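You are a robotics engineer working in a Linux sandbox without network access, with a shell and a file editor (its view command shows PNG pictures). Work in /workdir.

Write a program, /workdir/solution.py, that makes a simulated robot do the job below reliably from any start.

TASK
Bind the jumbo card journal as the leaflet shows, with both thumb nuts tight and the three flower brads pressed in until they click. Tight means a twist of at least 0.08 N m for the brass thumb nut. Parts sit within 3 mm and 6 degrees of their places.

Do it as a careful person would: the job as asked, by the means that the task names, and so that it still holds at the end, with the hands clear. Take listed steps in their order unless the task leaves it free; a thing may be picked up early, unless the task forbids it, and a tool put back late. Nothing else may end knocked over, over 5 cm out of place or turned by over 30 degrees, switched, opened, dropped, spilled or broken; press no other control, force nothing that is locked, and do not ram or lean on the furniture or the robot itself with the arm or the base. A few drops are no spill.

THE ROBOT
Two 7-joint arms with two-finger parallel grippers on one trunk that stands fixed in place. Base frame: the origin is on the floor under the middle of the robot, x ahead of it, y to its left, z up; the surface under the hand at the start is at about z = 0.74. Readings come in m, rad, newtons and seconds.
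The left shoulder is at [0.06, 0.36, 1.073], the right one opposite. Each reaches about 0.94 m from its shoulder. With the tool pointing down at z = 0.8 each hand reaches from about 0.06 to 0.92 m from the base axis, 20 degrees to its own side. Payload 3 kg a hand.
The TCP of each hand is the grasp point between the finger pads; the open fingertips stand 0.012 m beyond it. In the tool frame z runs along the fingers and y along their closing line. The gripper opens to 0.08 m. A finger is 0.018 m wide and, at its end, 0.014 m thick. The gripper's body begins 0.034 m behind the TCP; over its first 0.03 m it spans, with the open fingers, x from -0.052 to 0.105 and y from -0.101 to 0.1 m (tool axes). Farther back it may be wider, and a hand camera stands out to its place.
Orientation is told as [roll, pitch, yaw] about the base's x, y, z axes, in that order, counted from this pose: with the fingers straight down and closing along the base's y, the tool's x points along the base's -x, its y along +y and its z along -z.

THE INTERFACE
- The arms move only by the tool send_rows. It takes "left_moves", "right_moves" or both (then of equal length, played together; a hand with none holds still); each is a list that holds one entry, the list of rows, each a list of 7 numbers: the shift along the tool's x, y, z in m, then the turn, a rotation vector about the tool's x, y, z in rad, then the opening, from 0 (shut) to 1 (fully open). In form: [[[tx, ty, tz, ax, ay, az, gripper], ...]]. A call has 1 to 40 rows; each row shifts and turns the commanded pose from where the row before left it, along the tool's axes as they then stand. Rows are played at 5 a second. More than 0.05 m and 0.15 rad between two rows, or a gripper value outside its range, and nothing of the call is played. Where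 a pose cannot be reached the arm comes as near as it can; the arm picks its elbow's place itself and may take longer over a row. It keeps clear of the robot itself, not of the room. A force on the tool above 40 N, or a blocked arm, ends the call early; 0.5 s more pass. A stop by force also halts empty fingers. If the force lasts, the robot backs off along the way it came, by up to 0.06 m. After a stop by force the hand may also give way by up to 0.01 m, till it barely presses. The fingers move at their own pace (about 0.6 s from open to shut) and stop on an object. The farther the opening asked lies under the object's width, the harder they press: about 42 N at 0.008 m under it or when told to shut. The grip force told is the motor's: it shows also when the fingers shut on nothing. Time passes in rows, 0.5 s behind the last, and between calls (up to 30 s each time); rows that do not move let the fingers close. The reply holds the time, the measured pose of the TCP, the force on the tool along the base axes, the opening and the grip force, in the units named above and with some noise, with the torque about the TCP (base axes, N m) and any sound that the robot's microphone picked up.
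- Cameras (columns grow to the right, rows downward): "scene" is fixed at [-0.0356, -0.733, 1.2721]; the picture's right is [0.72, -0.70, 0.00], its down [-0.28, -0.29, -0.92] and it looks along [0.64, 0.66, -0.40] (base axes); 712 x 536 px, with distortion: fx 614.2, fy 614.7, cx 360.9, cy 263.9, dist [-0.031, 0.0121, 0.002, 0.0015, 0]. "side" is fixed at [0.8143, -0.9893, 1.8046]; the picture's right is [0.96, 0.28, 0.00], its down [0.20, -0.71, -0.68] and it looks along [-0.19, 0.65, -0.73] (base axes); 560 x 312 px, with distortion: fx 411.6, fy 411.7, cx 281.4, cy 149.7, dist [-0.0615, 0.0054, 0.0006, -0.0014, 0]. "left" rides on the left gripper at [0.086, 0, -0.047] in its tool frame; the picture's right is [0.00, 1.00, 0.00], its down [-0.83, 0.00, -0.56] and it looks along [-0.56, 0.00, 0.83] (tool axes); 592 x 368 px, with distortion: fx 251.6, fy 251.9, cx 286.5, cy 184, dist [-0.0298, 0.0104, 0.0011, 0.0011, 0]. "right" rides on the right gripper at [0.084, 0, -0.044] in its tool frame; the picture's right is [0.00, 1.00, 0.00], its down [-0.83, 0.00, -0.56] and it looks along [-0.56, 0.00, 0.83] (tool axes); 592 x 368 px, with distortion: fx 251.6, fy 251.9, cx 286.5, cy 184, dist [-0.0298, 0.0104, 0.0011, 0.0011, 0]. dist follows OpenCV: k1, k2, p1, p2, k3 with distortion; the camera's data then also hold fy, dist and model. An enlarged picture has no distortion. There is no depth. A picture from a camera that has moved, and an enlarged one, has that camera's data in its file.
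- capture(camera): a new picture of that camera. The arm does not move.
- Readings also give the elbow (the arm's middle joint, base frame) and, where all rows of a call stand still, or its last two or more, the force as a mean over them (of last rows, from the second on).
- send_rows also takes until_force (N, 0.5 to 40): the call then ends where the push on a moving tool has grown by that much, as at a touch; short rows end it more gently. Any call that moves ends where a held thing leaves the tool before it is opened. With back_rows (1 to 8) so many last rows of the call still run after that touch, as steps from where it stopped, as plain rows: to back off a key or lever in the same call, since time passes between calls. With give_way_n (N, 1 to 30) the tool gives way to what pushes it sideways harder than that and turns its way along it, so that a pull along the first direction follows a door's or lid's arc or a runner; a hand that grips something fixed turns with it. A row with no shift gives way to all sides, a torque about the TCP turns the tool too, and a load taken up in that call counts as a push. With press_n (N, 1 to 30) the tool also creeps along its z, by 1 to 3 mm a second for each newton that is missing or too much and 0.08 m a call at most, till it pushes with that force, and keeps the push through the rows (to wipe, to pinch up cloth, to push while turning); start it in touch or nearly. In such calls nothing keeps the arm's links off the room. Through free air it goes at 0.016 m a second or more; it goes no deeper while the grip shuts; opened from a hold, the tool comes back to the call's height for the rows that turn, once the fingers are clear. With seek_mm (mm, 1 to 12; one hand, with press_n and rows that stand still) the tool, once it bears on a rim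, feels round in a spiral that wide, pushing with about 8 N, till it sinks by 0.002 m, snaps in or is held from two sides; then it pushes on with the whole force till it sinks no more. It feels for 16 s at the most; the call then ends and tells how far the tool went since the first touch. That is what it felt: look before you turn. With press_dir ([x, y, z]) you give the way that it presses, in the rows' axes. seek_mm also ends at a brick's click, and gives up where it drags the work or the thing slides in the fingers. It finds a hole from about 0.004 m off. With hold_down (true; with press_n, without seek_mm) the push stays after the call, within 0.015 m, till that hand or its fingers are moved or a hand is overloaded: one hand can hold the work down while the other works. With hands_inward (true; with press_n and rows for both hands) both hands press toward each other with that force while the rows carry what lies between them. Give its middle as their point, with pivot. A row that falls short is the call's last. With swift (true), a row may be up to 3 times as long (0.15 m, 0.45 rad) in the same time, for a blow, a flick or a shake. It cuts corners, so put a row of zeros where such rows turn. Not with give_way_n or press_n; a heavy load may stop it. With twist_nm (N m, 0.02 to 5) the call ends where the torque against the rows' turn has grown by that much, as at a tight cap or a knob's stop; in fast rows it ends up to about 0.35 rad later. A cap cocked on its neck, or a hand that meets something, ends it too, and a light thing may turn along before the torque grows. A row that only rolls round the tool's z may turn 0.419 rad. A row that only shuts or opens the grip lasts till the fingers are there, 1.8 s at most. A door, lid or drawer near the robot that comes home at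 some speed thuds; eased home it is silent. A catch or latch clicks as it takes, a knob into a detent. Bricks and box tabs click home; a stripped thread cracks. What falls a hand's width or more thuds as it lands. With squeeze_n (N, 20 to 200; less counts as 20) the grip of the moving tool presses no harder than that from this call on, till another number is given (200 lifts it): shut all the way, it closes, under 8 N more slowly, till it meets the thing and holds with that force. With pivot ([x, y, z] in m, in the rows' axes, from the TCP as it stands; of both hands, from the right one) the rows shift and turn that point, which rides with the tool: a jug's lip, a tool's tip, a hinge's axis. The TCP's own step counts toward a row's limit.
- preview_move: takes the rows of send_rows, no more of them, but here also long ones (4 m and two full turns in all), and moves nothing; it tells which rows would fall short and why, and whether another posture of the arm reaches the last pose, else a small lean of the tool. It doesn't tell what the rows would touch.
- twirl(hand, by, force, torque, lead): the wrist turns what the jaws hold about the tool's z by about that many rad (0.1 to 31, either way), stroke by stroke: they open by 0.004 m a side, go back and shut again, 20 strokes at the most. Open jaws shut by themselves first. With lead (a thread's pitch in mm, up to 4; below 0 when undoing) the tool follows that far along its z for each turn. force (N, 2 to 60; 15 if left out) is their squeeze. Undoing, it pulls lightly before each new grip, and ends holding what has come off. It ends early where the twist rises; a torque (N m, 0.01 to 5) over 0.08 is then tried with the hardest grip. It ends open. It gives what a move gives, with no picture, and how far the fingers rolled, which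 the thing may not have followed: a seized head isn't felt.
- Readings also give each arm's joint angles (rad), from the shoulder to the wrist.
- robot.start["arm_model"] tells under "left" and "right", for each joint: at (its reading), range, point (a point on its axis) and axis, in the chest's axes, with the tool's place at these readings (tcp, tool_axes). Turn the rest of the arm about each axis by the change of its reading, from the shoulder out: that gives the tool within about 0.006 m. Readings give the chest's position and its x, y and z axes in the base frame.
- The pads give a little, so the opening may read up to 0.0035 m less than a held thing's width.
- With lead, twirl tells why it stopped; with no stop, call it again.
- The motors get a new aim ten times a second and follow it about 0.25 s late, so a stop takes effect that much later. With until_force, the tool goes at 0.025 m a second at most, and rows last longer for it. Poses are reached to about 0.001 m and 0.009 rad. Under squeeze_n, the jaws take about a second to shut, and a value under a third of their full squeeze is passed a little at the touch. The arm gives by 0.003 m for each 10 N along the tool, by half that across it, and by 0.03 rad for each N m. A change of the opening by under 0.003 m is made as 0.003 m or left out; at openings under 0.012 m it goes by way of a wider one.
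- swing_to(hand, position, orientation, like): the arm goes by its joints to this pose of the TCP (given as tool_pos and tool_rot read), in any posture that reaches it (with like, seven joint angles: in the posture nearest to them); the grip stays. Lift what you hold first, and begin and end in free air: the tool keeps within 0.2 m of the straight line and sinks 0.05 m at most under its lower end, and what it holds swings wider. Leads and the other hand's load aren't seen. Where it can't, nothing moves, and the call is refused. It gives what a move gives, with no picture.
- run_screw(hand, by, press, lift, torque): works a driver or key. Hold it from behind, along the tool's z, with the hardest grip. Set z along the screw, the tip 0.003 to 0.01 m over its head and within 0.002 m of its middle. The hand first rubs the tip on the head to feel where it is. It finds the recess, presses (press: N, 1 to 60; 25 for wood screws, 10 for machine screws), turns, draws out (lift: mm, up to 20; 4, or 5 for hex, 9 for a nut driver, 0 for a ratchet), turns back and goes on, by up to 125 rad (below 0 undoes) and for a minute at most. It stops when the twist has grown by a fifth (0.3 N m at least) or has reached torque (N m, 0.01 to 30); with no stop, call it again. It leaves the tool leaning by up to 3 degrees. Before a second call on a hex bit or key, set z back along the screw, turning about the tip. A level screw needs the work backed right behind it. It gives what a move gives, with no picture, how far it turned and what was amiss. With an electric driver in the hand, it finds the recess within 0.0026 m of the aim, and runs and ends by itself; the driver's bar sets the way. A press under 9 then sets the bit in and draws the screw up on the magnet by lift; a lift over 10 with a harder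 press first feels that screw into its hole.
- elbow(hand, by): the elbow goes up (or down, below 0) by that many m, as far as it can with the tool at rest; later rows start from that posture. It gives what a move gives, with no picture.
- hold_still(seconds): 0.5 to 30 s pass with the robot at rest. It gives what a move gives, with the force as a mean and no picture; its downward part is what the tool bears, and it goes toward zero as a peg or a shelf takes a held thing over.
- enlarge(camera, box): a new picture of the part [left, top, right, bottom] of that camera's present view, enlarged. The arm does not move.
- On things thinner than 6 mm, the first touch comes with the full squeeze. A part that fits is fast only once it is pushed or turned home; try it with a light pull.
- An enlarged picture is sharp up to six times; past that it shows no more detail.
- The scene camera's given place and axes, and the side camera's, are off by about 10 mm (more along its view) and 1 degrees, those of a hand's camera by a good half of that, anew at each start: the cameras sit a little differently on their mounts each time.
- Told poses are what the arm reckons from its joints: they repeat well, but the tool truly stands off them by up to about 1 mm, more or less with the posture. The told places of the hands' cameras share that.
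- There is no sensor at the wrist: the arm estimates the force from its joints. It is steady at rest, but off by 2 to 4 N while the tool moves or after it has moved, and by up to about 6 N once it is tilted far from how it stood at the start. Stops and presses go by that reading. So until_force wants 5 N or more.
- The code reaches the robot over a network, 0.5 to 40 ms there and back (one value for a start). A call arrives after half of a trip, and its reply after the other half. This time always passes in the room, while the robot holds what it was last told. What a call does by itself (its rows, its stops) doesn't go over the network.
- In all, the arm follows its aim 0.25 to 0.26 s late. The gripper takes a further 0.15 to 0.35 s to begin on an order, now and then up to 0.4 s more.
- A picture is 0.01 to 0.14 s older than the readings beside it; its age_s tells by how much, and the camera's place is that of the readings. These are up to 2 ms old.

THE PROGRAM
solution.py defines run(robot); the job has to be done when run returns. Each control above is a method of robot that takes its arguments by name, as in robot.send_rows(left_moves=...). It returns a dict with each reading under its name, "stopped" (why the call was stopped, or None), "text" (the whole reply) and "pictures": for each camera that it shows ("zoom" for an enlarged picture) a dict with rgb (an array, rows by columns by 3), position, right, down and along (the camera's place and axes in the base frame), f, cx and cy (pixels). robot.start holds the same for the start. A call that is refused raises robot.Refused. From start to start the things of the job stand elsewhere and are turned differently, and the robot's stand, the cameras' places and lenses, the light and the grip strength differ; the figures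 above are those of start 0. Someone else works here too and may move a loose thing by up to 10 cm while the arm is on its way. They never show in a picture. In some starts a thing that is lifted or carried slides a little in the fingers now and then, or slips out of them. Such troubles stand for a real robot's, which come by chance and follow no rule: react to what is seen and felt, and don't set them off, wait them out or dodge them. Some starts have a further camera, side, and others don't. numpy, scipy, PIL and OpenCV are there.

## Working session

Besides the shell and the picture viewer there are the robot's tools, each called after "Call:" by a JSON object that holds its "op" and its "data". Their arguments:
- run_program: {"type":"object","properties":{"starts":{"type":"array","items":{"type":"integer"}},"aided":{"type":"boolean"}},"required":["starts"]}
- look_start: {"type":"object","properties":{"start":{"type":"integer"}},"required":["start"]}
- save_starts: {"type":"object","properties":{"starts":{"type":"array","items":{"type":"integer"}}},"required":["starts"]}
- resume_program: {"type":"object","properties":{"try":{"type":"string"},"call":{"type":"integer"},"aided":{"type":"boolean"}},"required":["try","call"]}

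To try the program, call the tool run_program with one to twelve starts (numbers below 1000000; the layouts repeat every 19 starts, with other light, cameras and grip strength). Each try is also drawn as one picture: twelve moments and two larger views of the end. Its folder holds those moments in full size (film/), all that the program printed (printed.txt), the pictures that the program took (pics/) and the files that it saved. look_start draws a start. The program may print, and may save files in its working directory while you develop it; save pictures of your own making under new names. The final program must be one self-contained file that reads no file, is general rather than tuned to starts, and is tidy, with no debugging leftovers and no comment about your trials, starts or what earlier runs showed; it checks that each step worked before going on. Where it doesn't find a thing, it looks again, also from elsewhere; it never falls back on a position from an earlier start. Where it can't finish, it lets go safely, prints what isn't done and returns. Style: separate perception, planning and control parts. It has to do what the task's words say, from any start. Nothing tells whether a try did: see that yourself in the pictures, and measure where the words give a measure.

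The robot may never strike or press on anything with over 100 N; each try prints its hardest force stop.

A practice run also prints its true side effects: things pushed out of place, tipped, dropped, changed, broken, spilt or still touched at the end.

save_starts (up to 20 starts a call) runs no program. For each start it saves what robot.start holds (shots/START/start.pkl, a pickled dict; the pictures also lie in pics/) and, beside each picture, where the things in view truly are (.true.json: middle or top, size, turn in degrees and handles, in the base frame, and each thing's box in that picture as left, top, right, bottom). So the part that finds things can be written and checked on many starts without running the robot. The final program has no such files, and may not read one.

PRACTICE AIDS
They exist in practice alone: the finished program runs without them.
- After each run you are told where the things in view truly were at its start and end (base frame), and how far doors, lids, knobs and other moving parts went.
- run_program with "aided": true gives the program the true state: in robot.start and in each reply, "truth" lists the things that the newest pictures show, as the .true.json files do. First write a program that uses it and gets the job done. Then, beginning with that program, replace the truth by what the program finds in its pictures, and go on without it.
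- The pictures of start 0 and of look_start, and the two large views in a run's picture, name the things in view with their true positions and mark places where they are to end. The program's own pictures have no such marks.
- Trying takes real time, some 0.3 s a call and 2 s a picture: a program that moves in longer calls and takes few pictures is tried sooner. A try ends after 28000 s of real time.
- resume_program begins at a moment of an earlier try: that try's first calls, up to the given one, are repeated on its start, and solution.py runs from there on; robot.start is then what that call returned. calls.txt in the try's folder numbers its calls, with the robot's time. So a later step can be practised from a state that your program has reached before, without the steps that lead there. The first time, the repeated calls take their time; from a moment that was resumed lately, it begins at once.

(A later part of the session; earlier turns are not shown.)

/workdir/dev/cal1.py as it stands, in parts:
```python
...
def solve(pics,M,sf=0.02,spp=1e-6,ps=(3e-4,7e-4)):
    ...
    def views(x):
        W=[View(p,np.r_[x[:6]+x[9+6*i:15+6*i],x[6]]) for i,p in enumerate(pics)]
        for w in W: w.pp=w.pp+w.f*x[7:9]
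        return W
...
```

```bash
cd /workdir; mkdir -p src
cat > src/10_geometry.py <<'E'
# ----------------------------------------------------------------------------
# Geometry
# ----------------------------------------------------------------------------

def unit(v):
    v = np.asarray(v, float)
    return v / np.maximum(np.linalg.norm(v, axis=-1, keepdims=True), 1e-12)


def wrap(angle):
    return (angle + np.pi) % (2 * np.pi) - np.pi


def angle_between(a, b):
    return float(np.arccos(np.clip(unit(a) @ unit(b), -1, 1)))


def turn(rotvec):
    return cv2.Rodrigues(np.asarray(rotvec, float))[0]


def frame_about(axis):
    """A rotation matrix whose third column is the axis."""
    z = unit(axis)
    x = unit(np.cross([0, 1, 0] if abs(z[1]) < 0.9 else [1, 0, 0], z))
    return np.column_stack([x, np.cross(z, x), z])


class Pose:
    """A rigid transform; calling it maps points, @ chains it."""

    def __init__(self, R=np.eye(3), t=(0, 0, 0)):
        self.R = np.array(R, float)
        self.t = np.array(t, float)

    def __call__(self, points):
        return np.asarray(points, float) @ self.R.T + self.t

    def __matmul__(self, other):
        return Pose(self.R @ other.R, self(other.t))

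    def inv(self):
        return Pose(self.R.T, -self.t @ self.R)

    def shifted(self, by):
        return Pose(self.R, self.t + by)

    def raised(self, by):
        return self.shifted(by * UP)

    def at_height(self, z):
        return self.raised(z - self.t[2])

    def turned(self, rotvec, about):
        R = turn(rotvec)
        return Pose(R @ self.R, about + R @ (self.t - about))

    @property
    def axis(self):
        return self.R[:, 2]

    @property
    def yaw(self):
        return float(np.arctan2(self.R[1, 0], self.R[0, 0]))


def flat_pose(position, yaw=0.0):
    return Pose(turn(yaw * UP), position)


def tool_pose(position, roll=0.0, pitch=0.0, yaw=0.0):
    return Pose(Rotation.from_euler("xyz", [roll, pitch, yaw]).as_matrix() @ TOOL_DOWN, position)


def tool_angles(pose):
    """Roll, pitch and yaw of a tool pose, as the robot tells them."""
    R = pose.R @ TOOL_DOWN
    return np.array([np.arctan2(R[2, 1], R[2, 2]), -np.arcsin(np.clip(R[2, 0], -1, 1)), np.arctan2(R[1, 0], R[0, 0])])


def rotation_between(a, b):
    """The rotation vector, in the axes of pose a, that turns it like pose b."""
    return Rotation.from_matrix(a.R.T @ b.R).as_rotvec()


def grid_points(*axes):
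    return np.stack(np.meshgrid(*axes, indexing="ij"), -1).reshape(-1, len(axes))


def rays_hit_box(origin, points, low, high):
    """Whether the box lies between the origin and each point."""
    d = points - origin
    d = np.where(np.abs(d) < 1e-9, 1e-9, d)
    a, b = (low - origin) / d, (high - origin) / d
    enter, leave = np.minimum(a, b).max(-1), np.maximum(a, b).min(-1)
    return (enter < leave) & (enter < 1) & (leave > 0)


# An outline is an array of rows: x, y, z of a point on an edge, then the edge's direction.

def line_edge(a, b, count, margin=0.1):
    a, b = np.asarray(a, float), np.asarray(b, float)
    share = np.linspace(margin, 1 - margin, count)[:, None]
    return np.hstack([a + share * (b - a), np.tile(unit(b - a), (count, 1))])


def circle_edge(centre, radius, count):
    a = (np.arange(count) + 0.5) * 2 * np.pi / count
    cos, sin, zero = np.cos(a), np.sin(a), np.zeros(count)
    return np.column_stack([centre[0] + radius * cos, centre[1] + radius * sin, centre[2] + zero, -sin, cos, zero])


def rectangle_corners(half, z, centre=(0, 0)):
    return np.array([[centre[0] + sx * half[0], centre[1] + sy * half[1], z]
                     for sx, sy in ((-1, -1), (1, -1), (1, 1), (-1, 1))])


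def polygon_edge(corners, count):
    return np.vstack([line_edge(a, b, count) for a, b in zip(corners, np.roll(corners, -1, axis=0))])


E
cat > src/00_head.py <<'E'
"""Bind the jumbo card journal: stack beads and pages on the posts, fit the cover, the nuts and the brads."""

from collections import namedtuple
from dataclasses import dataclass
from functools import lru_cache

import cv2
import numpy as np
from scipy.spatial.transform import Rotation

# ----------------------------------------------------------------------------
# Dimensions of the robot and of the kit (metres, radians)
# ----------------------------------------------------------------------------

MM = 1e-3
DEG = np.pi / 180
UP = np.array([0.0, 0.0, 1.0])
TABLE_Z = 0.74

TOOL_DOWN = np.diag([-1.0, 1.0, -1.0])
FULL_GAP = 0.08
FINGERTIP = 0.012
CAMERA_PLACE = np.array([85.8, 0.0, -47.5]) * MM
CAMERA_TILT = 0.5977
# Outline of a finger pad as the hand camera sees it: tool x, depth behind the gripping face, tool z.
PAD_OUTLINE = MM * np.array([
    (9.27, 7.8, -6.32), (9.16, 9.32, -6.04), (9.01, 9.39, 8.05), (7.5, 8.25, 10.7), (7.03, 0, 10.88),
    (5.0, 0, 11.7), (2.42, 0, 11.82), (-0.5, 1.3, 11.93), (-2.2, 0, 11.84), (-5.42, 0, 11.57),
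    (-7.92, 0, 9.79), (-8.7, 0, 5.5), (-8.3, 1.39, 3.0), (-8.55, 0, 0.8), (-8.43, 0, -5.66), (-8.38, 8.23, -5.92)])


E
cat > src/20_views.py <<'E'
# ----------------------------------------------------------------------------
# Perception: pictures and model fitting
# ----------------------------------------------------------------------------

def nominal_mount():
    sin, cos = np.sin(CAMERA_TILT), np.cos(CAMERA_TILT)
    return Pose(np.array([[0, 1, 0], [-cos, 0, -sin], [-sin, 0, cos]]).T, CAMERA_PLACE)


def finger_boxes(gap):
    """Boxes (low, high) in the tool frame that hold the two fingers."""
    boxes = []
    for low, high in (((-9, 0, -6), (9, 14.5, 12)), ((-10, 8, -14), (10, 21, -6)), ((-10.5, 11, -36), (10.5, 27, -14))):
        low, high = np.array(low) * MM + [0, gap / 2, 0], np.array(high) * MM + [0, gap / 2, 0]
        boxes.append((low, high))
        boxes.append((np.array([low[0], -high[1], low[2]]), np.array([high[0], -low[1], high[2]])))
    return boxes


class View:
    """An undistorted picture from a hand camera, with the poses of the tool and of the camera."""

    def __init__(self, picture, tool, mount, gap):
        self.rgb = np.ascontiguousarray(picture["rgb"][..., :3])
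        self.smooth = cv2.GaussianBlur(self.rgb.astype(np.float32), (0, 0), 0.9)
        self.f = float(picture["f"])
        self.centre = np.array([picture["cx"], picture["cy"]], float)
        self.tool, self.gap = tool, gap
        self.camera = tool @ mount

    @property
    def eye(self):
        return self.camera.t

    def project(self, points):
        q = (np.asarray(points, float) - self.eye) @ self.camera.R
        return self.centre + self.f * q[..., :2] / np.maximum(q[..., 2:], 1e-3)

    def rays(self, pixels):
        x = (np.asarray(pixels, float) - self.centre) / self.f
        return unit(np.concatenate([x, np.ones_like(x[..., :1])], -1) @ self.camera.R.T)

    def on_plane(self, pixels, z):
        rays = self.rays(pixels)
        return self.eye + rays * (z - self.eye[2]) / np.minimum(rays[..., 2:], -1e-3)

    def scale_at(self, point):
        """Pixels per metre at that point."""
        return self.f / max((point - self.eye) @ self.camera.axis, 1e-3)

    def in_frame(self, pixels, margin=2):
        size = np.array(self.rgb.shape[1::-1])
        return np.all((pixels >= margin) & (pixels <= size - 1 - margin), axis=-1)

    def shows(self, points, margin=2):
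        """Whether each point is in the picture and not behind a finger."""
        seen = self.in_frame(self.project(points), margin)
        to_tool = self.tool.inv()
        eye, local = to_tool(self.eye), to_tool(points)
        ahead = local - eye
        low_in_view = seen & (ahead[..., 2] < -1.1 * ahead[..., 0])
        if low_in_view.any():
            local = local[low_in_view]
            hidden = [rays_hit_box(eye, local, low - 0.3 * MM, high + 0.3 * MM) for low, high in finger_boxes(self.gap)]
            seen[low_in_view] = ~np.any(hidden, axis=0)
        return seen

    def sample(self, pixels, method=cv2.INTER_LINEAR):
        pixels = np.asarray(pixels, np.float32)
        table = pixels if pixels.ndim == 3 else pixels.reshape(1, -1, 2)
        colours = cv2.remap(self.smooth, table, None, method, borderMode=cv2.BORDER_REPLICATE)
        return colours.reshape(pixels.shape[:-1] + (3,))

    def colours(self, points):
        return self.sample(self.project(points))

    def project_outline(self, outline):
        """Pixels of an outline's points and the normals of its edges in the picture."""
        pixels = self.project(outline[:, :3])
        along = unit(self.project(outline[:, :3] + 1e-4 * outline[:, 3:6]) - pixels)
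        return pixels, np.column_stack([along[:, 1], -along[:, 0]])


def find_edges(view, pixels, normals, reach):
    """Offset along each normal of the best colour edge within reach (pixels), and its contrast."""
    step = 0.5 if reach < 8 else 1.0
    steps = np.arange(-np.ceil(reach) - 2, np.ceil(reach) + 2.01, step)
    profile = np.sqrt(np.maximum(view.sample(pixels[:, None] + steps[:, None] * normals[:, None], cv2.INTER_CUBIC), 0) + 30)
    span = int(round(1 / step))
    slope = np.linalg.norm(profile[:, 2 * span:] - profile[:, :-2 * span], axis=-1)
    steps = steps[span + 1:-span - 1]
    before, here, after = slope[:, :-2], slope[:, 1:-1], slope[:, 2:]
    merit = np.where((here >= before) & (here >= after), np.sqrt(here) * (1 - 0.45 * (steps / (reach + 1)) ** 2), 0)
    rows, best = np.arange(len(pixels)), merit.argmax(1)
    b, h, a = before[rows, best], here[rows, best], after[rows, best]
    offset = steps[best] + step * np.clip(0.5 * (b - a) / np.minimum(b - 2 * h + a, -1e-6), -1, 1)
    return offset, np.where(merit[rows, best] > 0, h, 0)


Fit = namedtuple("Fit", "pose support count")


def refine(views, outline_of, pose, reaches, spread):
    """Move a model until its outline lies on the edges in the views.

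    outline_of(view, pose) gives the visible outline in the model's frame. reaches are the search distances of the
    rounds. spread tells how far the pose is expected to shift along and to turn about the base axes.
    The result's support is the share of the outline that ends on an edge.
    """
    stiffness = np.diag(1 / np.asarray(spread, float) ** 2)
    moved = np.zeros(6)
    support = count = 0
    for reach in reaches:
        normal_matrix, gradient = stiffness.copy(), -stiffness @ moved
        hits = count = 0
        for view in views:
            local = outline_of(view, pose)
            outline = np.hstack([pose(local[:, :3]), local[:, 3:6] @ pose.R.T])
            outline = outline[view.shows(outline[:, :3], 4)]
            if len(outline) == 0:
                continue
            pixels, normals = view.project_outline(outline)
            scale = view.scale_at(outline[:, :3].mean(0))
            reach_px = max(2.5, reach * scale)
            offset, contrast = find_edges(view, pixels, normals, reach_px)
            q = (outline[:, :3] - view.eye) @ view.camera.R
            slope = np.column_stack([normals, -(normals * q[:, :2]).sum(1) / q[:, 2]]) * (view.f / q[:, 2:])
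            slope = slope @ view.camera.R.T
            jacobian = np.hstack([slope, np.cross(outline[:, :3] - pose.t, slope)])
            clear = np.clip((contrast - 0.15) / 0.35, 0, 1)
            weight = 0.3 * clear / (1 + (offset / (0.35 * reach_px)) ** 2) ** 2
            normal_matrix += jacobian.T @ (jacobian * weight[:, None])
            gradient += jacobian.T @ (weight * offset)
            hits += (clear * (np.abs(offset) < max(1.2, 0.25 * MM * scale))).sum()
            count += len(offset)
        step = np.linalg.solve(normal_matrix, gradient)
        moved += step
        pose = Pose(turn(step[3:]) @ pose.R, pose.t + step[:3])
        support = hits / max(count, 1)
    return Fit(pose, support, count)


def pad_corners(side):
    return PAD_OUTLINE * [1, side, 1] + [0, side * FULL_GAP / 2, 0]


class PadView(View):
    """A picture of one open finger, taken as if the camera sat exactly on its mount."""

    def __init__(self, picture, side):
        super().__init__(picture, Pose(), nominal_mount(), FULL_GAP)
        self.side = side

    def shows(self, points, margin=2):
        return self.in_frame(self.project(points), margin)

    def pad_ray(self):
        """The ray to the middle of the dark pad, and how well its silhouette matched."""
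        corners = pad_corners(self.side)
        middle = self.project(corners.mean(0))
        darkness = cv2.resize(-np.sqrt(self.smooth.max(-1)), None, fx=0.25, fy=0.25, interpolation=cv2.INTER_AREA)
        darkness = cv2.copyMakeBorder(darkness, 45, 45, 45, 45, cv2.BORDER_REPLICATE)
        found = []
        for size in (0.82, 0.9, 1.0, 1.1, 1.22):
            shape = np.zeros((91, 91), np.float32)
            cv2.fillPoly(shape, [np.int32(16 * (45 + size * (self.project(corners) - middle) / 4))], 1, shift=4)
            _, match, _, place = cv2.minMaxLoc(cv2.matchTemplate(darkness, shape, cv2.TM_CCOEFF_NORMED))
            found.append((match, place))
        match, place = max(found)
        return self.rays(4 * np.array(place) + 1.5), match


def calibrate_mount(views):
    """The camera's true pose in the tool frame, from pictures of the hand's own open fingers."""
    lhs, rhs = np.zeros((3, 3)), np.zeros(3)
    for side in (-1, 1):
        ray, _ = max((view.pad_ray() for view in views if view.side == side), key=lambda found: found[1])
        across = np.eye(3) - np.outer(ray, ray)
        lhs += across
        rhs += across @ (CAMERA_PLACE - pad_corners(side).mean(0))

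    def outline_of(view, _pose):
        corners = pad_corners(view.side)
        edges = ((1, 16), (3, 10), (5, 2), (8, 3), (9, 3), (10, 6), (11, 3), (13, 9), (14, 10), (15, 10))
        return np.vstack([line_edge(corners[i], corners[(i + 1) % 16], count, 0.15) for i, count in edges])

    reaches = MM * np.array([1.6, 1.6, 1.2, 0.8, 0.6, 0.4, 0.3, 0.25, 0.25])
    fit = refine(views, outline_of, Pose(t=np.linalg.solve(lhs, rhs)), reaches, [0.01] * 3 + [0.008] * 3)
    return fit._replace(pose=fit.pose.inv() @ nominal_mount())


E
cat > src/40_hand.py <<'E'
# ----------------------------------------------------------------------------
# Control: one arm with its gripper and camera
# ----------------------------------------------------------------------------

class Hand:
    """Moves one arm from its measured pose to wanted poses and takes pictures with its camera."""

    def __init__(self, robot, name, readings):
        self.robot, self.name, self.readings = robot, name, readings
        self.side = 1 if name == "left" else -1
        self.mount = nominal_mount()
        self.opening = self.gap
        self.lens = robot.capture(camera=name)["pictures"][name]

    def reading(self, key):
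        return self.readings[f"{self.name}_{key}"]

    @property
    def pose(self):
        return tool_pose(self.reading("tool_pos"), *self.reading("tool_rot"))

    @property
    def gap(self):
        return float(self.reading("finger_gap"))

    def send(self, steps, **options):
        """Play rows of (shift, turn) with the present opening."""
        grip = float(np.clip(self.opening / FULL_GAP, 0, 1))
        rows = [[float(value) for value in step] + [grip] for step in steps]
        for first in range(0, len(rows), 40):
            reply = self.robot.send_rows(**{f"{self.name}_moves": [rows[first:first + 40]]}, **options)
            self.readings.update(reply)
            if reply["stopped"]:
                break
        return reply

    def wait(self, rows=1, **options):
        return self.send(np.zeros((rows, 6)), **options)

    def open_to(self, gap):
        self.opening = gap
        return self.wait(2)

    def steps_through(self, poses, speed, spin):
        """Rows along straight lines through the poses, easing in and out."""
        poses = [self.pose] + list(poses)
        knots = np.array([np.r_[pose.t, tool_angles(pose)] for pose in poses])
        knots[:, 5] = [unwrapped_yaw(self.side, pose) for pose in poses]
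        change = np.diff(knots, axis=0)
        lengths = np.maximum(np.linalg.norm(change[:, :3], axis=1) / speed, np.linalg.norm(change[:, 3:], axis=1) / spin)
        marks = np.r_[0, np.cumsum(5 * lengths + 1e-9)]
        count = int(np.ceil(marks[-1]))
        shares = np.r_[0.5, np.ones(count - 1), 0.5, 0.15] if count > 1 else np.ones(1)
        times = marks[-1] * np.cumsum(shares) / shares.sum()
        path = np.column_stack([np.interp(times, marks, column) for column in knots.T])
        steps, here = [], poses[0]
        for knot in path:
            there = tool_pose(knot[:3], *knot[3:])
            steps.append(np.r_[(there.t - here.t) @ here.R, rotation_between(here, there)])
            here = there
        return steps

    def move(self, *poses, speed=0.22, spin=0.65, **options):
        return self.send(self.steps_through(poses, speed, spin), **options)

    def picture(self, box):
        return self.robot.enlarge(camera=self.name, box=[int(round(edge)) for edge in box])["pictures"]["zoom"]

    def box_round(self, point, radius):
        """The part of the camera's picture that shows a ball given in the tool frame."""
        x, y, depth = self.mount.inv()(point)
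        depth = max(depth, 0.02)
        size = np.array(self.lens["rgb"].shape[1::-1], float)
        ray = np.array([x, y]) / depth
        r2 = min(ray @ ray, 2.0)
        k1, k2 = self.lens.get("dist", (0, 0))[:2]
        middle = [self.lens["cx"], self.lens["cy"]] + self.lens["f"] * ray * (1 + k1 * r2 + k2 * r2 * r2)
        half = size * np.clip(self.lens["f"] * radius / depth * np.hypot(1, ray[1]) / size[1], 1 / 12, 0.5)
        middle = np.clip(middle, half, size - half)
        return np.r_[middle - half, middle + half]

    def view(self, box):
        return View(self.picture(box), self.pose, self.mount, self.gap)

    def look(self, point, radius):
        return self.view(self.box_round(self.pose.inv()(point), radius))

    def pad_views(self):
        return [PadView(self.picture(self.box_round(pad_corners(side).mean(0), 0.019)), side) for side in (-1, 1)]


E
cat > dev/tmp_plan.py <<'E'
def unwrapped_yaw(side, pose):
    middle = np.arctan2(pose.t[1] - side * 0.36, pose.t[0] - 0.06) - side * np.pi / 4
    return middle + wrap(tool_angles(pose)[2] - middle)
E
cat > dev/t_survey.py <<'E'
import pickle
def run(robot):
    rd=dict(robot.start); H=[Hand(robot,n,rd) for n in ('left','right')]
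    out={'truth':robot.start['truth'],'survey':[],'pads':{},'model':robot.start['arm_model']}
    for h in H:
        pv=h.pad_views()
        h.move(tool_pose([0.5,h.side*0.42,1.05],0,0,h.side*0.3)); pv+=h.pad_views()
        fit=calibrate_mount(pv); h.mount=fit.pose; print(h.name,round(fit.support,2),(fit.pose.t*1e3).round(1),end='; ')
    for cx,pitch in ((0.5,0.45),(0.65,0.0)):
        for h in H:
            T=tool_pose([0,0,0],0,pitch,0); h.move(T.shifted(np.array([cx,h.side*0.22,1.11])-T(CAMERA_PLACE))); h.wait(2)
        for h in H:
            for j in range(2):
                for i in range(3):
                    out['survey'].append((h.name,h.picture([i*184,j*124,i*184+224,j*124+140]),h.pose.R,h.pose.t,h.mount.R,h.mount.t))
    out['leaf']=H[0].picture([0,150,350,368])
    pickle.dump(out,open('data.pkl','wb'))
E
cat > dev/build.sh <<'E'
#!/bin/bash
cd /workdir; cat src/*.py "$@" > solution.py; cp solution.py dev/sol.py
E
chmod +x dev/build.sh; dev/build.sh dev/tmp_plan.py dev/t_survey.py; cd dev; python3 - <<'E'
from sol import *
import time
np.set_printoptions(suppress=True,linewidth=200)
cal=pickle.load(open('cal2.pkl','rb'))
for st in (4,9,10,13):
    d=pickle.load(open(f'../runs/006_start{st}/data.pkl','rb'))
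    for h in ('left','right'):
        t=time.time();fit=calibrate_mount([PadView(c['pic'],(-1,1)[i]) for i,c in enumerate([c for c in d['fing'] if c['hand']==h][:2])])
        D=nominal_mount().inv()@fit.pose
        print(st,h,round(fit.support,2),((np.r_[D.t,Rotation.from_matrix(D.R).as_rotvec()]-cal[st,h][1][:6])*1e3).round(2),round(time.time()-t,2))
E
```

```text
4 left 1.0 [-0.22  0.16  0.    1.75  1.42 -1.3 ] 0.07
4 right 1.0 [ 0.17 -0.03 -0.19 -0.63 -2.04  1.88] 0.05
9 left 1.0 [-0.15  0.26 -0.3   2.79  0.43 -1.9 ] 0.05
9 right 1.0 [ 0.17  0.3   0.28  6.51 -2.85  2.3 ] 0.05
10 left 1.0 [-0.43 -1.86  3.67  4.76  2.82 -4.37] 0.04
10 right 1.0 [-0.41  0.35 -0.54  0.06  2.2  -1.33] 0.04
13 left 1.0 [-0.23 -0.68  0.22 -1.97  0.32 -1.08] 0.05
13 right 1.0 [-0.13 -0.2   0.12 -1.58 -0.47  0.9 ] 0.05
```

```bash
cd /workdir
ls runs | tail -3; tail -22 solution.py | head -5
```

```text
006_start13
006_start4
006_start9


def unwrapped_yaw(side, pose):
    middle = np.arctan2(pose.t[1] - side * 0.36, pose.t[0] - 0.06) - side * np.pi / 4
    return middle + wrap(tool_angles(pose)[2] - middle)
```

Call:
{"op": "run_program", "data": {"starts": [0,1,2,3,4,5,6,7,8,9], "aided": true}}

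```text
start 0: the program ran to its end; ended at 16 s after 45 calls; force stops 0; side effects: none; picture: runs/007_start0/film.png
truly, at the start (base frame, m): brown spacer bead middle [0.685, -0.13, 0.754], turned -90.0 degrees; brown spacer bead middle [0.57, -0.091, 0.754], turned -130.0 degrees; green fern page middle [0.549, 0.11, 0.753], turned -78.0 degrees; white spacer bead middle [0.685, -0.214, 0.754], turned -90.0 degrees; white spacer bead middle [0.605, -0.029, 0.754], turned -178.0 degrees; pink aster page middle [0.787, 0.25, 0.755], turned -90.0 degrees; brown spacer bead middle [0.871, -0.413, 0.744], turned 63.0 degrees; brown spacer bead middle [0.523, -0.102, 0.744], turned 71.0 degrees; yellow daisy page middle [0.572, 0.282, 0.755], turned 83.0 degrees; white spacer bead middle [0.685, -0.172, 0.754], turned -90.0 degrees; white spacer bead middle [0.467, -0.059, 0.744], turned -45.0 degrees; blue finch page middle [0.787, 0.115, 0.755], turned -90.0 degrees; brown spacer bead middle [0.464, -0.167, 0.744], turned 93.0 degrees; brown spacer bead middle [0.487, -0.24, 0.744], turned 51.0 degrees; front cover middle [0.787, -0.18, 0.764], turned -90.0 degrees; brass thumb nut middle [0.813, -0.364, 0.757], turned 95.0 degrees
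truly, at the end (base frame, m): brown spacer bead middle [0.685, -0.13, 0.754], turned -90.0 degrees; brown spacer bead middle [0.57, -0.091, 0.754], turned -130.0 degrees; green fern page middle [0.549, 0.11, 0.753], turned -78.0 degrees; white spacer bead middle [0.685, -0.214, 0.754], turned -90.0 degrees; white spacer bead middle [0.605, -0.029, 0.754], turned -178.0 degrees; pink aster page middle [0.787, 0.25, 0.755], turned -90.0 degrees; brown spacer bead middle [0.871, -0.413, 0.744], turned 63.0 degrees; brown spacer bead middle [0.523, -0.102, 0.744], turned 71.0 degrees; yellow daisy page middle [0.572, 0.282, 0.755], turned 83.0 degrees; white spacer bead middle [0.685, -0.172, 0.754], turned -90.0 degrees; white spacer bead middle [0.467, -0.059, 0.744], turned -45.0 degrees; blue finch page middle [0.787, 0.115, 0.755], turned -90.0 degrees; brown spacer bead middle [0.464, -0.167, 0.744], turned 93.0 degrees; brown spacer bead middle [0.487, -0.24, 0.744], turned 51.0 degrees; front cover middle [0.787, -0.18, 0.764], turned -90.0 degrees; brass thumb nut middle [0.813, -0.364, 0.757], turned 95.0 degrees
left 1.0 [ 95.5  -2.7 -57.7]; right 1.0 [ 93.7  -1.3 -59.1];

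start 1: the program ran to its end; ended at 17 s after 45 calls; force stops 0; side effects: none; picture: runs/007_start1/film.png
truly, at the start (base frame, m): brown spacer bead middle [0.748, -0.236, 0.754], turned 104.0 degrees; brown spacer bead middle [0.602, -0.236, 0.744], turned -122.0 degrees; green fern page middle [0.612, 0.035, 0.755], turned 174.0 degrees; white spacer bead middle [0.716, -0.267, 0.754], turned -15.0 degrees; white spacer bead middle [0.616, -0.172, 0.754], turned -163.0 degrees; pink aster page middle [0.832, 0.244, 0.755], turned 12.0 degrees; brown spacer bead middle [0.77, -0.438, 0.754], turned 116.0 degrees; brown spacer bead middle [0.477, -0.198, 0.744], turned 144.0 degrees; yellow daisy page middle [0.638, 0.211, 0.755], turned -130.0 degrees; white spacer bead middle [0.725, 0.003, 0.754], turned -82.0 degrees; white spacer bead middle [0.567, -0.403, 0.744], turned 168.0 degrees; blue finch page middle [0.837, 0.065, 0.755], turned -90.0 degrees; brown spacer bead middle [0.521, -0.032, 0.744], turned -17.0 degrees; brown spacer bead middle [0.675, -0.117, 0.754], turned -157.0 degrees; front cover middle [0.837, -0.23, 0.764], turned -90.0 degrees; brass thumb nut middle [0.723, -0.462, 0.75], turned -1.0 degrees
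truly, at the end (base frame, m): brown spacer bead middle [0.748, -0.236, 0.754], turned 104.0 degrees; brown spacer bead middle [0.602, -0.236, 0.744], turned -122.0 degrees; green fern page middle [0.612, 0.035, 0.755], turned 174.0 degrees; white spacer bead middle [0.716, -0.267, 0.754], turned -15.0 degrees; white spacer bead middle [0.616, -0.172, 0.754], turned -163.0 degrees; pink aster page middle [0.832, 0.244, 0.755], turned 12.0 degrees; brown spacer bead middle [0.77, -0.438, 0.754], turned 116.0 degrees; brown spacer bead middle [0.477, -0.198, 0.744], turned 144.0 degrees; yellow daisy page middle [0.638, 0.211, 0.755], turned -130.0 degrees; white spacer bead middle [0.725, 0.003, 0.754], turned -82.0 degrees; white spacer bead middle [0.567, -0.403, 0.744], turned 168.0 degrees; blue finch page middle [0.837, 0.065, 0.755], turned -90.0 degrees; brown spacer bead middle [0.521, -0.032, 0.744], turned -17.0 degrees; brown spacer bead middle [0.675, -0.117, 0.754], turned -157.0 degrees; front cover middle [0.837, -0.23, 0.764], turned -90.0 degrees; brass thumb nut middle [0.723, -0.462, 0.75], turned -1.0 degrees
left 1.0 [ 83.   -6.1 -48.1]; right 1.0 [ 87.3  -0.5 -51.9];

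start 2: the program ran to its end; ended at 16 s after 45 calls; force stops 0; side effects: none; picture: runs/007_start2/film.png
truly, at the start (base frame, m): brown spacer bead middle [0.857, -0.034, 0.754], turned -53.0 degrees; brown spacer bead middle [0.513, -0.395, 0.744], turned 79.0 degrees; green fern page middle [0.478, -0.174, 0.745], turned -152.0 degrees; white spacer bead middle [0.685, -0.264, 0.754], turned -90.0 degrees; white spacer bead middle [0.658, -0.407, 0.754], turned -8.0 degrees; pink aster page middle [0.801, 0.228, 0.755], turned -104.0 degrees; brown spacer bead middle [0.684, -0.356, 0.754], turned -73.0 degrees; brown spacer bead middle [0.552, -0.402, 0.744], turned 140.0 degrees; yellow daisy page middle [0.613, 0.219, 0.755], turned -157.0 degrees; white spacer bead middle [0.828, -0.088, 0.754], turned -33.0 degrees; white spacer bead middle [0.521, 0.095, 0.744], turned 110.0 degrees; blue finch page middle [0.794, 0.082, 0.755], turned -179.0 degrees; brown spacer bead middle [0.61, -0.298, 0.754], turned 170.0 degrees; brown spacer bead middle [0.606, -0.056, 0.754], turned 96.0 degrees; front cover middle [0.787, -0.23, 0.764], turned -90.0 degrees; brass thumb nut middle [0.818, -0.419, 0.757], turned -9.0 degrees
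truly, at the end (base frame, m): brown spacer bead middle [0.857, -0.034, 0.754], turned -53.0 degrees; brown spacer bead middle [0.513, -0.395, 0.744], turned 79.0 degrees; green fern page middle [0.478, -0.174, 0.745], turned -152.0 degrees; white spacer bead middle [0.685, -0.264, 0.754], turned -90.0 degrees; white spacer bead middle [0.658, -0.407, 0.754], turned -8.0 degrees; pink aster page middle [0.801, 0.228, 0.755], turned -104.0 degrees; brown spacer bead middle [0.684, -0.356, 0.754], turned -73.0 degrees; brown spacer bead middle [0.552, -0.402, 0.744], turned 140.0 degrees; yellow daisy page middle [0.613, 0.219, 0.755], turned -157.0 degrees; white spacer bead middle [0.828, -0.088, 0.754], turned -33.0 degrees; white spacer bead middle [0.521, 0.095, 0.744], turned 110.0 degrees; blue finch page middle [0.794, 0.082, 0.755], turned -179.0 degrees; brown spacer bead middle [0.61, -0.298, 0.754], turned 170.0 degrees; brown spacer bead middle [0.606, -0.056, 0.754], turned 96.0 degrees; front cover middle [0.787, -0.23, 0.764], turned -90.0 degrees; brass thumb nut middle [0.818, -0.419, 0.757], turned -9.0 degrees
left 1.0 [ 83.4  -3.  -52.2]; right 1.0 [ 87.    3.8 -37.5];

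start 3: the program ran to its end; ended at 16 s after 45 calls; force stops 0; side effects: none; picture: runs/007_start3/film.png
truly, at the start (base frame, m): brown spacer bead middle [0.681, 0.1, 0.754], turned 103.0 degrees; brown spacer bead middle [0.527, -0.1, 0.744], turned -166.0 degrees; green fern page middle [0.558, 0.155, 0.754], turned 15.0 degrees; white spacer bead middle [0.805, -0.093, 0.754], turned 94.0 degrees; white spacer bead middle [0.395, -0.337, 0.744], turned 141.0 degrees; pink aster page middle [0.873, 0.321, 0.754], turned -146.0 degrees; brown spacer bead middle [0.702, -0.334, 0.754], turned 176.0 degrees; brown spacer bead middle [0.493, -0.012, 0.744], turned -180.0 degrees; yellow daisy page middle [0.609, 0.327, 0.755], turned 26.0 degrees; white spacer bead middle [0.881, -0.083, 0.744], turned -154.0 degrees; white spacer bead middle [0.627, -0.184, 0.754], turned 85.0 degrees; blue finch page middle [0.787, 0.115, 0.755], turned -90.0 degrees; brown spacer bead middle [0.451, -0.352, 0.744], turned -21.0 degrees; brown spacer bead middle [0.424, -0.073, 0.744], turned -2.0 degrees; front cover middle [0.787, -0.18, 0.764], turned -90.0 degrees; brass thumb nut middle [0.819, -0.357, 0.757], turned -21.0 degrees
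truly, at the end (base frame, m): brown spacer bead middle [0.681, 0.1, 0.754], turned 103.0 degrees; brown spacer bead middle [0.527, -0.1, 0.744], turned -166.0 degrees; green fern page middle [0.558, 0.155, 0.754], turned 15.0 degrees; white spacer bead middle [0.805, -0.093, 0.754], turned 94.0 degrees; white spacer bead middle [0.395, -0.337, 0.744], turned 141.0 degrees; pink aster page middle [0.873, 0.321, 0.754], turned -146.0 degrees; brown spacer bead middle [0.702, -0.334, 0.754], turned 176.0 degrees; brown spacer bead middle [0.493, -0.012, 0.744], turned -180.0 degrees; yellow daisy page middle [0.609, 0.327, 0.755], turned 26.0 degrees; white spacer bead middle [0.881, -0.083, 0.744], turned -154.0 degrees; white spacer bead middle [0.627, -0.184, 0.754], turned 85.0 degrees; blue finch page middle [0.787, 0.115, 0.755], turned -90.0 degrees; brown spacer bead middle [0.451, -0.352, 0.744], turned -21.0 degrees; brown spacer bead middle [0.424, -0.073, 0.744], turned -2.0 degrees; front cover middle [0.787, -0.18, 0.764], turned -90.0 degrees; brass thumb nut middle [0.819, -0.357, 0.757], turned -21.0 degrees
left 1.0 [ 80.2   1.6 -45. ]; right 1.0 [ 84.5   3.  -56.5];

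start 4: the program ran to its end; ended at 17 s after 45 calls; force stops 0; side effects: none; picture: runs/007_start4/film.png
truly, at the start (base frame, m): brown spacer bead middle [0.625, -0.087, 0.754], turned 163.0 degrees; brown spacer bead middle [0.458, -0.025, 0.744], turned 156.0 degrees; green fern page middle [0.538, 0.163, 0.755], turned -88.0 degrees; white spacer bead middle [0.779, 0.002, 0.754], turned 61.0 degrees; white spacer bead middle [0.547, 0.014, 0.754], turned 99.0 degrees; pink aster page middle [0.783, 0.358, 0.755], turned 130.0 degrees; brown spacer bead middle [0.707, -0.346, 0.754], turned 179.0 degrees; brown spacer bead middle [0.504, -0.068, 0.744], turned -57.0 degrees; yellow daisy page middle [0.524, 0.359, 0.755], turned 93.0 degrees; white spacer bead middle [0.63, -0.157, 0.754], turned -166.0 degrees; white spacer bead middle [0.499, -0.183, 0.744], turned -156.0 degrees; blue finch page middle [0.737, 0.165, 0.755], turned -90.0 degrees; brown spacer bead middle [0.531, -0.336, 0.754], turned 155.0 degrees; brown spacer bead middle [0.481, -0.273, 0.744], turned 143.0 degrees; front cover middle [0.737, -0.13, 0.764], turned -90.0 degrees; brass thumb nut middle [0.653, -0.247, 0.757], turned 89.0 degrees
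truly, at the end (base frame, m): brown spacer bead middle [0.625, -0.087, 0.754], turned 163.0 degrees; brown spacer bead middle [0.458, -0.025, 0.744], turned 156.0 degrees; green fern page middle [0.538, 0.163, 0.755], turned -88.0 degrees; white spacer bead middle [0.779, 0.002, 0.754], turned 61.0 degrees; white spacer bead middle [0.547, 0.014, 0.754], turned 99.0 degrees; pink aster page middle [0.783, 0.358, 0.755], turned 130.0 degrees; brown spacer bead middle [0.707, -0.346, 0.754], turned 179.0 degrees; brown spacer bead middle [0.504, -0.068, 0.744], turned -57.0 degrees; yellow daisy page middle [0.524, 0.359, 0.755], turned 93.0 degrees; white spacer bead middle [0.63, -0.157, 0.754], turned -166.0 degrees; white spacer bead middle [0.499, -0.183, 0.744], turned -156.0 degrees; blue finch page middle [0.737, 0.165, 0.755], turned -90.0 degrees; brown spacer bead middle [0.531, -0.336, 0.754], turned 155.0 degrees; brown spacer bead middle [0.481, -0.273, 0.744], turned 143.0 degrees; front cover middle [0.737, -0.13, 0.764], turned -90.0 degrees; brass thumb nut middle [0.653, -0.247, 0.757], turned 89.0 degrees
left 0.99 [ 82.9  -2.1 -44.2]; right 1.0 [ 90.   -4.8 -53. ];

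start 5: the program ran to its end; ended at 17 s after 45 calls; force stops 0; side effects: none; picture: runs/007_start5/film.png
truly, at the start (base frame, m): brown spacer bead middle [0.666, -0.033, 0.754], turned -76.0 degrees; brown spacer bead middle [0.658, -0.248, 0.754], turned -148.0 degrees; green fern page middle [0.643, 0.215, 0.755], turned -90.0 degrees; white spacer bead middle [0.817, 0.016, 0.754], turned -121.0 degrees; white spacer bead middle [0.585, -0.028, 0.754], turned -103.0 degrees; pink aster page middle [0.798, 0.383, 0.755], turned -131.0 degrees; brown spacer bead middle [0.693, -0.237, 0.754], turned -17.0 degrees; brown spacer bead middle [0.441, -0.064, 0.744], turned 122.0 degrees; yellow daisy page middle [0.612, 0.432, 0.755], turned -33.0 degrees; white spacer bead middle [0.853, 0.057, 0.754], turned 101.0 degrees; white spacer bead middle [0.585, -0.13, 0.754], turned -23.0 degrees; blue finch page middle [0.787, 0.215, 0.755], turned -90.0 degrees; brown spacer bead middle [0.503, -0.06, 0.744], turned -114.0 degrees; brown spacer bead middle [0.533, 0.015, 0.744], turned 126.0 degrees; front cover middle [0.787, -0.08, 0.764], turned -90.0 degrees; brass thumb nut middle [0.752, -0.264, 0.757], turned -112.0 degrees
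truly, at the end (base frame, m): brown spacer bead middle [0.666, -0.033, 0.754], turned -76.0 degrees; brown spacer bead middle [0.658, -0.248, 0.754], turned -148.0 degrees; green fern page middle [0.643, 0.215, 0.755], turned -90.0 degrees; white spacer bead middle [0.817, 0.016, 0.754], turned -121.0 degrees; white spacer bead middle [0.585, -0.028, 0.754], turned -103.0 degrees; pink aster page middle [0.798, 0.383, 0.755], turned -131.0 degrees; brown spacer bead middle [0.693, -0.237, 0.754], turned -17.0 degrees; brown spacer bead middle [0.441, -0.064, 0.744], turned 122.0 degrees; yellow daisy page middle [0.612, 0.432, 0.755], turned -33.0 degrees; white spacer bead middle [0.853, 0.057, 0.754], turned 101.0 degrees; white spacer bead middle [0.585, -0.13, 0.754], turned -23.0 degrees; blue finch page middle [0.787, 0.215, 0.755], turned -90.0 degrees; brown spacer bead middle [0.503, -0.06, 0.744], turned -114.0 degrees; brown spacer bead middle [0.533, 0.015, 0.744], turned 126.0 degrees; front cover middle [0.787, -0.08, 0.764], turned -90.0 degrees; brass thumb nut middle [0.752, -0.264, 0.757], turned -112.0 degrees
left 0.99 [ 85.6   3.3 -57.2]; right 0.99 [ 96.2   0.7 -54.8];

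start 6: the program ran to its end; ended at 18 s after 45 calls; force stops 0; side effects: none; picture: runs/007_start6/film.png
truly, at the start (base frame, m): brown spacer bead middle [0.764, -0.153, 0.754], turned -34.0 degrees; brown spacer bead middle [0.503, -0.159, 0.744], turned -126.0 degrees; green fern page middle [0.593, 0.065, 0.755], turned -90.0 degrees; white spacer bead middle [0.758, -0.09, 0.754], turned -125.0 degrees; white spacer bead middle [0.476, -0.095, 0.744], turned -21.0 degrees; pink aster page middle [0.785, 0.257, 0.755], turned 60.0 degrees; brown spacer bead middle [0.67, -0.341, 0.754], turned 137.0 degrees; brown spacer bead middle [0.383, -0.242, 0.744], turned 25.0 degrees; yellow daisy page middle [0.53, 0.224, 0.755], turned -97.0 degrees; white spacer bead middle [0.773, -0.033, 0.754], turned -112.0 degrees; white spacer bead middle [0.505, -0.404, 0.744], turned 139.0 degrees; blue finch page middle [0.737, 0.065, 0.755], turned -90.0 degrees; brown spacer bead middle [0.44, -0.193, 0.744], turned -31.0 degrees; brown spacer bead middle [0.556, -0.066, 0.754], turned -70.0 degrees; front cover middle [0.737, -0.23, 0.764], turned -90.0 degrees; brass thumb nut middle [0.758, -0.479, 0.747], turned -168.0 degrees
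truly, at the end (base frame, m): brown spacer bead middle [0.764, -0.153, 0.754], turned -34.0 degrees; brown spacer bead middle [0.503, -0.159, 0.744], turned -126.0 degrees; green fern page middle [0.593, 0.065, 0.755], turned -90.0 degrees; white spacer bead middle [0.758, -0.09, 0.754], turned -125.0 degrees; white spacer bead middle [0.476, -0.095, 0.744], turned -21.0 degrees; pink aster page middle [0.785, 0.257, 0.755], turned 60.0 degrees; brown spacer bead middle [0.67, -0.341, 0.754], turned 137.0 degrees; brown spacer bead middle [0.383, -0.242, 0.744], turned 25.0 degrees; yellow daisy page middle [0.53, 0.224, 0.755], turned -97.0 degrees; white spacer bead middle [0.773, -0.033, 0.754], turned -112.0 degrees; white spacer bead middle [0.505, -0.404, 0.744], turned 139.0 degrees; blue finch page middle [0.737, 0.065, 0.755], turned -90.0 degrees; brown spacer bead middle [0.44, -0.193, 0.744], turned -31.0 degrees; brown spacer bead middle [0.556, -0.066, 0.754], turned -70.0 degrees; front cover middle [0.737, -0.23, 0.764], turned -90.0 degrees; brass thumb nut middle [0.758, -0.479, 0.747], turned -168.0 degrees
left 1.0 [ 85.6   0.2 -43.7]; right 1.0 [ 81.1   6.9 -40.2];

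start 7: the program ran to its end; ended at 17 s after 45 calls; force stops 0; side effects: none; picture: runs/007_start7/film.png
truly, at the start (base frame, m): brown spacer bead middle [0.813, -0.111, 0.754], turned 55.0 degrees; brown spacer bead middle [0.446, -0.404, 0.744], turned 1.0 degrees; green fern page middle [0.631, 0.06, 0.755], turned -173.0 degrees; white spacer bead middle [0.833, -0.044, 0.754], turned 92.0 degrees; white spacer bead middle [0.397, -0.3, 0.744], turned -142.0 degrees; pink aster page middle [0.856, 0.235, 0.755], turned -150.0 degrees; brown spacer bead middle [0.83, -0.314, 0.754], turned -15.0 degrees; brown spacer bead middle [0.554, -0.082, 0.744], turned -40.0 degrees; yellow daisy page middle [0.578, 0.244, 0.755], turned 21.0 degrees; white spacer bead middle [0.854, -0.126, 0.754], turned 20.0 degrees; white spacer bead middle [0.494, 0.031, 0.744], turned -130.0 degrees; blue finch page middle [0.787, 0.065, 0.755], turned -90.0 degrees; brown spacer bead middle [0.568, -0.463, 0.744], turned 136.0 degrees; brown spacer bead middle [0.477, -0.04, 0.744], turned -163.0 degrees; front cover middle [0.787, -0.23, 0.764], turned -90.0 degrees; brass thumb nut middle [0.876, -0.369, 0.749], turned 165.0 degrees
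truly, at the end (base frame, m): brown spacer bead middle [0.813, -0.111, 0.754], turned 55.0 degrees; brown spacer bead middle [0.446, -0.404, 0.744], turned 1.0 degrees; green fern page middle [0.631, 0.06, 0.755], turned -173.0 degrees; white spacer bead middle [0.833, -0.044, 0.754], turned 92.0 degrees; white spacer bead middle [0.397, -0.3, 0.744], turned -142.0 degrees; pink aster page middle [0.856, 0.235, 0.755], turned -150.0 degrees; brown spacer bead middle [0.83, -0.314, 0.754], turned -15.0 degrees; brown spacer bead middle [0.554, -0.082, 0.744], turned -40.0 degrees; yellow daisy page middle [0.578, 0.244, 0.755], turned 21.0 degrees; white spacer bead middle [0.854, -0.126, 0.754], turned 20.0 degrees; white spacer bead middle [0.494, 0.031, 0.744], turned -130.0 degrees; blue finch page middle [0.787, 0.065, 0.755], turned -90.0 degrees; brown spacer bead middle [0.568, -0.463, 0.744], turned 136.0 degrees; brown spacer bead middle [0.477, -0.04, 0.744], turned -163.0 degrees; front cover middle [0.787, -0.23, 0.764], turned -90.0 degrees; brass thumb nut middle [0.876, -0.369, 0.749], turned 165.0 degrees
left 1.0 [ 83.2  -1.7 -51. ]; right 1.0 [ 81.2  -2.1 -46.9];

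start 8: the program ran to its end; ended at 16 s after 45 calls; force stops 0; side effects: none; picture: runs/007_start8/film.png
truly, at the start (base frame, m): brown spacer bead middle [0.802, 0.115, 0.754], turned -134.0 degrees; brown spacer bead middle [0.419, 0.152, 0.744], turned -61.0 degrees; green fern page middle [0.593, 0.265, 0.755], turned -90.0 degrees; white spacer bead middle [0.71, 0.045, 0.754], turned -87.0 degrees; white spacer bead middle [0.419, -0.091, 0.744], turned -10.0 degrees; pink aster page middle [0.784, 0.483, 0.755], turned 141.0 degrees; brown spacer bead middle [0.661, -0.162, 0.754], turned -128.0 degrees; brown spacer bead middle [0.576, 0.119, 0.754], turned 65.0 degrees; yellow daisy page middle [0.522, 0.44, 0.755], turned 47.0 degrees; white spacer bead middle [0.824, 0.058, 0.747], turned 94.0 degrees; white spacer bead middle [0.46, 0.081, 0.744], turned -44.0 degrees; blue finch page middle [0.737, 0.265, 0.755], turned -90.0 degrees; brown spacer bead middle [0.558, -0.058, 0.754], turned -177.0 degrees; brown spacer bead middle [0.43, 0.209, 0.744], turned 46.0 degrees; front cover middle [0.737, -0.03, 0.764], turned -90.0 degrees; brass thumb nut middle [0.727, -0.108, 0.757], turned -86.0 degrees
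truly, at the end (base frame, m): brown spacer bead middle [0.802, 0.115, 0.754], turned -134.0 degrees; brown spacer bead middle [0.419, 0.152, 0.744], turned -61.0 degrees; green fern page middle [0.593, 0.265, 0.755], turned -90.0 degrees; white spacer bead middle [0.71, 0.045, 0.754], turned -87.0 degrees; white spacer bead middle [0.419, -0.091, 0.744], turned -10.0 degrees; pink aster page middle [0.784, 0.483, 0.755], turned 141.0 degrees; brown spacer bead middle [0.661, -0.162, 0.754], turned -128.0 degrees; brown spacer bead middle [0.576, 0.119, 0.754], turned 65.0 degrees; yellow daisy page middle [0.522, 0.44, 0.755], turned 47.0 degrees; white spacer bead middle [0.824, 0.058, 0.747], turned 94.0 degrees; white spacer bead middle [0.46, 0.081, 0.744], turned -44.0 degrees; blue finch page middle [0.737, 0.265, 0.755], turned -90.0 degrees; brown spacer bead middle [0.558, -0.058, 0.754], turned -177.0 degrees; brown spacer bead middle [0.43, 0.209, 0.744], turned 46.0 degrees; front cover middle [0.737, -0.03, 0.764], turned -90.0 degrees; brass thumb nut middle [0.727, -0.108, 0.757], turned -86.0 degrees
left 1.0 [ 88.    1.9 -45.1]; right 1.0 [ 79.7  -3.1 -43.2];

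start 9: the program ran to its end; ended at 16 s after 45 calls; force stops 0; side effects: none; picture: runs/007_start9/film.png
truly, at the start (base frame, m): brown spacer bead middle [0.629, -0.094, 0.754], turned -76.0 degrees; brown spacer bead middle [0.56, 0.043, 0.754], turned 169.0 degrees; green fern page middle [0.593, 0.165, 0.755], turned -90.0 degrees; white spacer bead middle [0.759, 0.045, 0.754], turned 44.0 degrees; white spacer bead middle [0.384, -0.237, 0.744], turned -22.0 degrees; pink aster page middle [0.728, 0.327, 0.755], turned 83.0 degrees; brown spacer bead middle [0.691, -0.357, 0.748], turned -16.0 degrees; brown spacer bead middle [0.473, 0.048, 0.744], turned -50.0 degrees; yellow daisy page middle [0.569, 0.331, 0.755], turned -169.0 degrees; white spacer bead middle [0.623, -0.147, 0.754], turned 38.0 degrees; white spacer bead middle [0.502, 0.192, 0.747], turned -83.0 degrees; blue finch page middle [0.737, 0.165, 0.755], turned -90.0 degrees; brown spacer bead middle [0.571, -0.282, 0.754], turned -14.0 degrees; brown spacer bead middle [0.46, 0.008, 0.744], turned 54.0 degrees; front cover middle [0.737, -0.13, 0.764], turned -90.0 degrees; brass thumb nut middle [0.683, -0.238, 0.757], turned 33.0 degrees
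truly, at the end (base frame, m): brown spacer bead middle [0.629, -0.094, 0.754], turned -76.0 degrees; brown spacer bead middle [0.56, 0.043, 0.754], turned 169.0 degrees; green fern page middle [0.593, 0.165, 0.755], turned -90.0 degrees; white spacer bead middle [0.759, 0.045, 0.754], turned 44.0 degrees; white spacer bead middle [0.384, -0.237, 0.744], turned -22.0 degrees; pink aster page middle [0.728, 0.327, 0.755], turned 83.0 degrees; brown spacer bead middle [0.691, -0.357, 0.748], turned -16.0 degrees; brown spacer bead middle [0.473, 0.048, 0.744], turned -50.0 degrees; yellow daisy page middle [0.569, 0.331, 0.755], turned -169.0 degrees; white spacer bead middle [0.623, -0.147, 0.754], turned 38.0 degrees; white spacer bead middle [0.502, 0.192, 0.747], turned -83.0 degrees; blue finch page middle [0.737, 0.165, 0.755], turned -90.0 degrees; brown spacer bead middle [0.571, -0.282, 0.754], turned -14.0 degrees; brown spacer bead middle [0.46, 0.008, 0.744], turned 54.0 degrees; front cover middle [0.737, -0.13, 0.764], turned -90.0 degrees; brass thumb nut middle [0.683, -0.238, 0.757], turned 33.0 degrees
left 1.0 [ 80.8  -0.6 -34.9]; right 1.0 [ 87.3   2.9 -47.4];
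```

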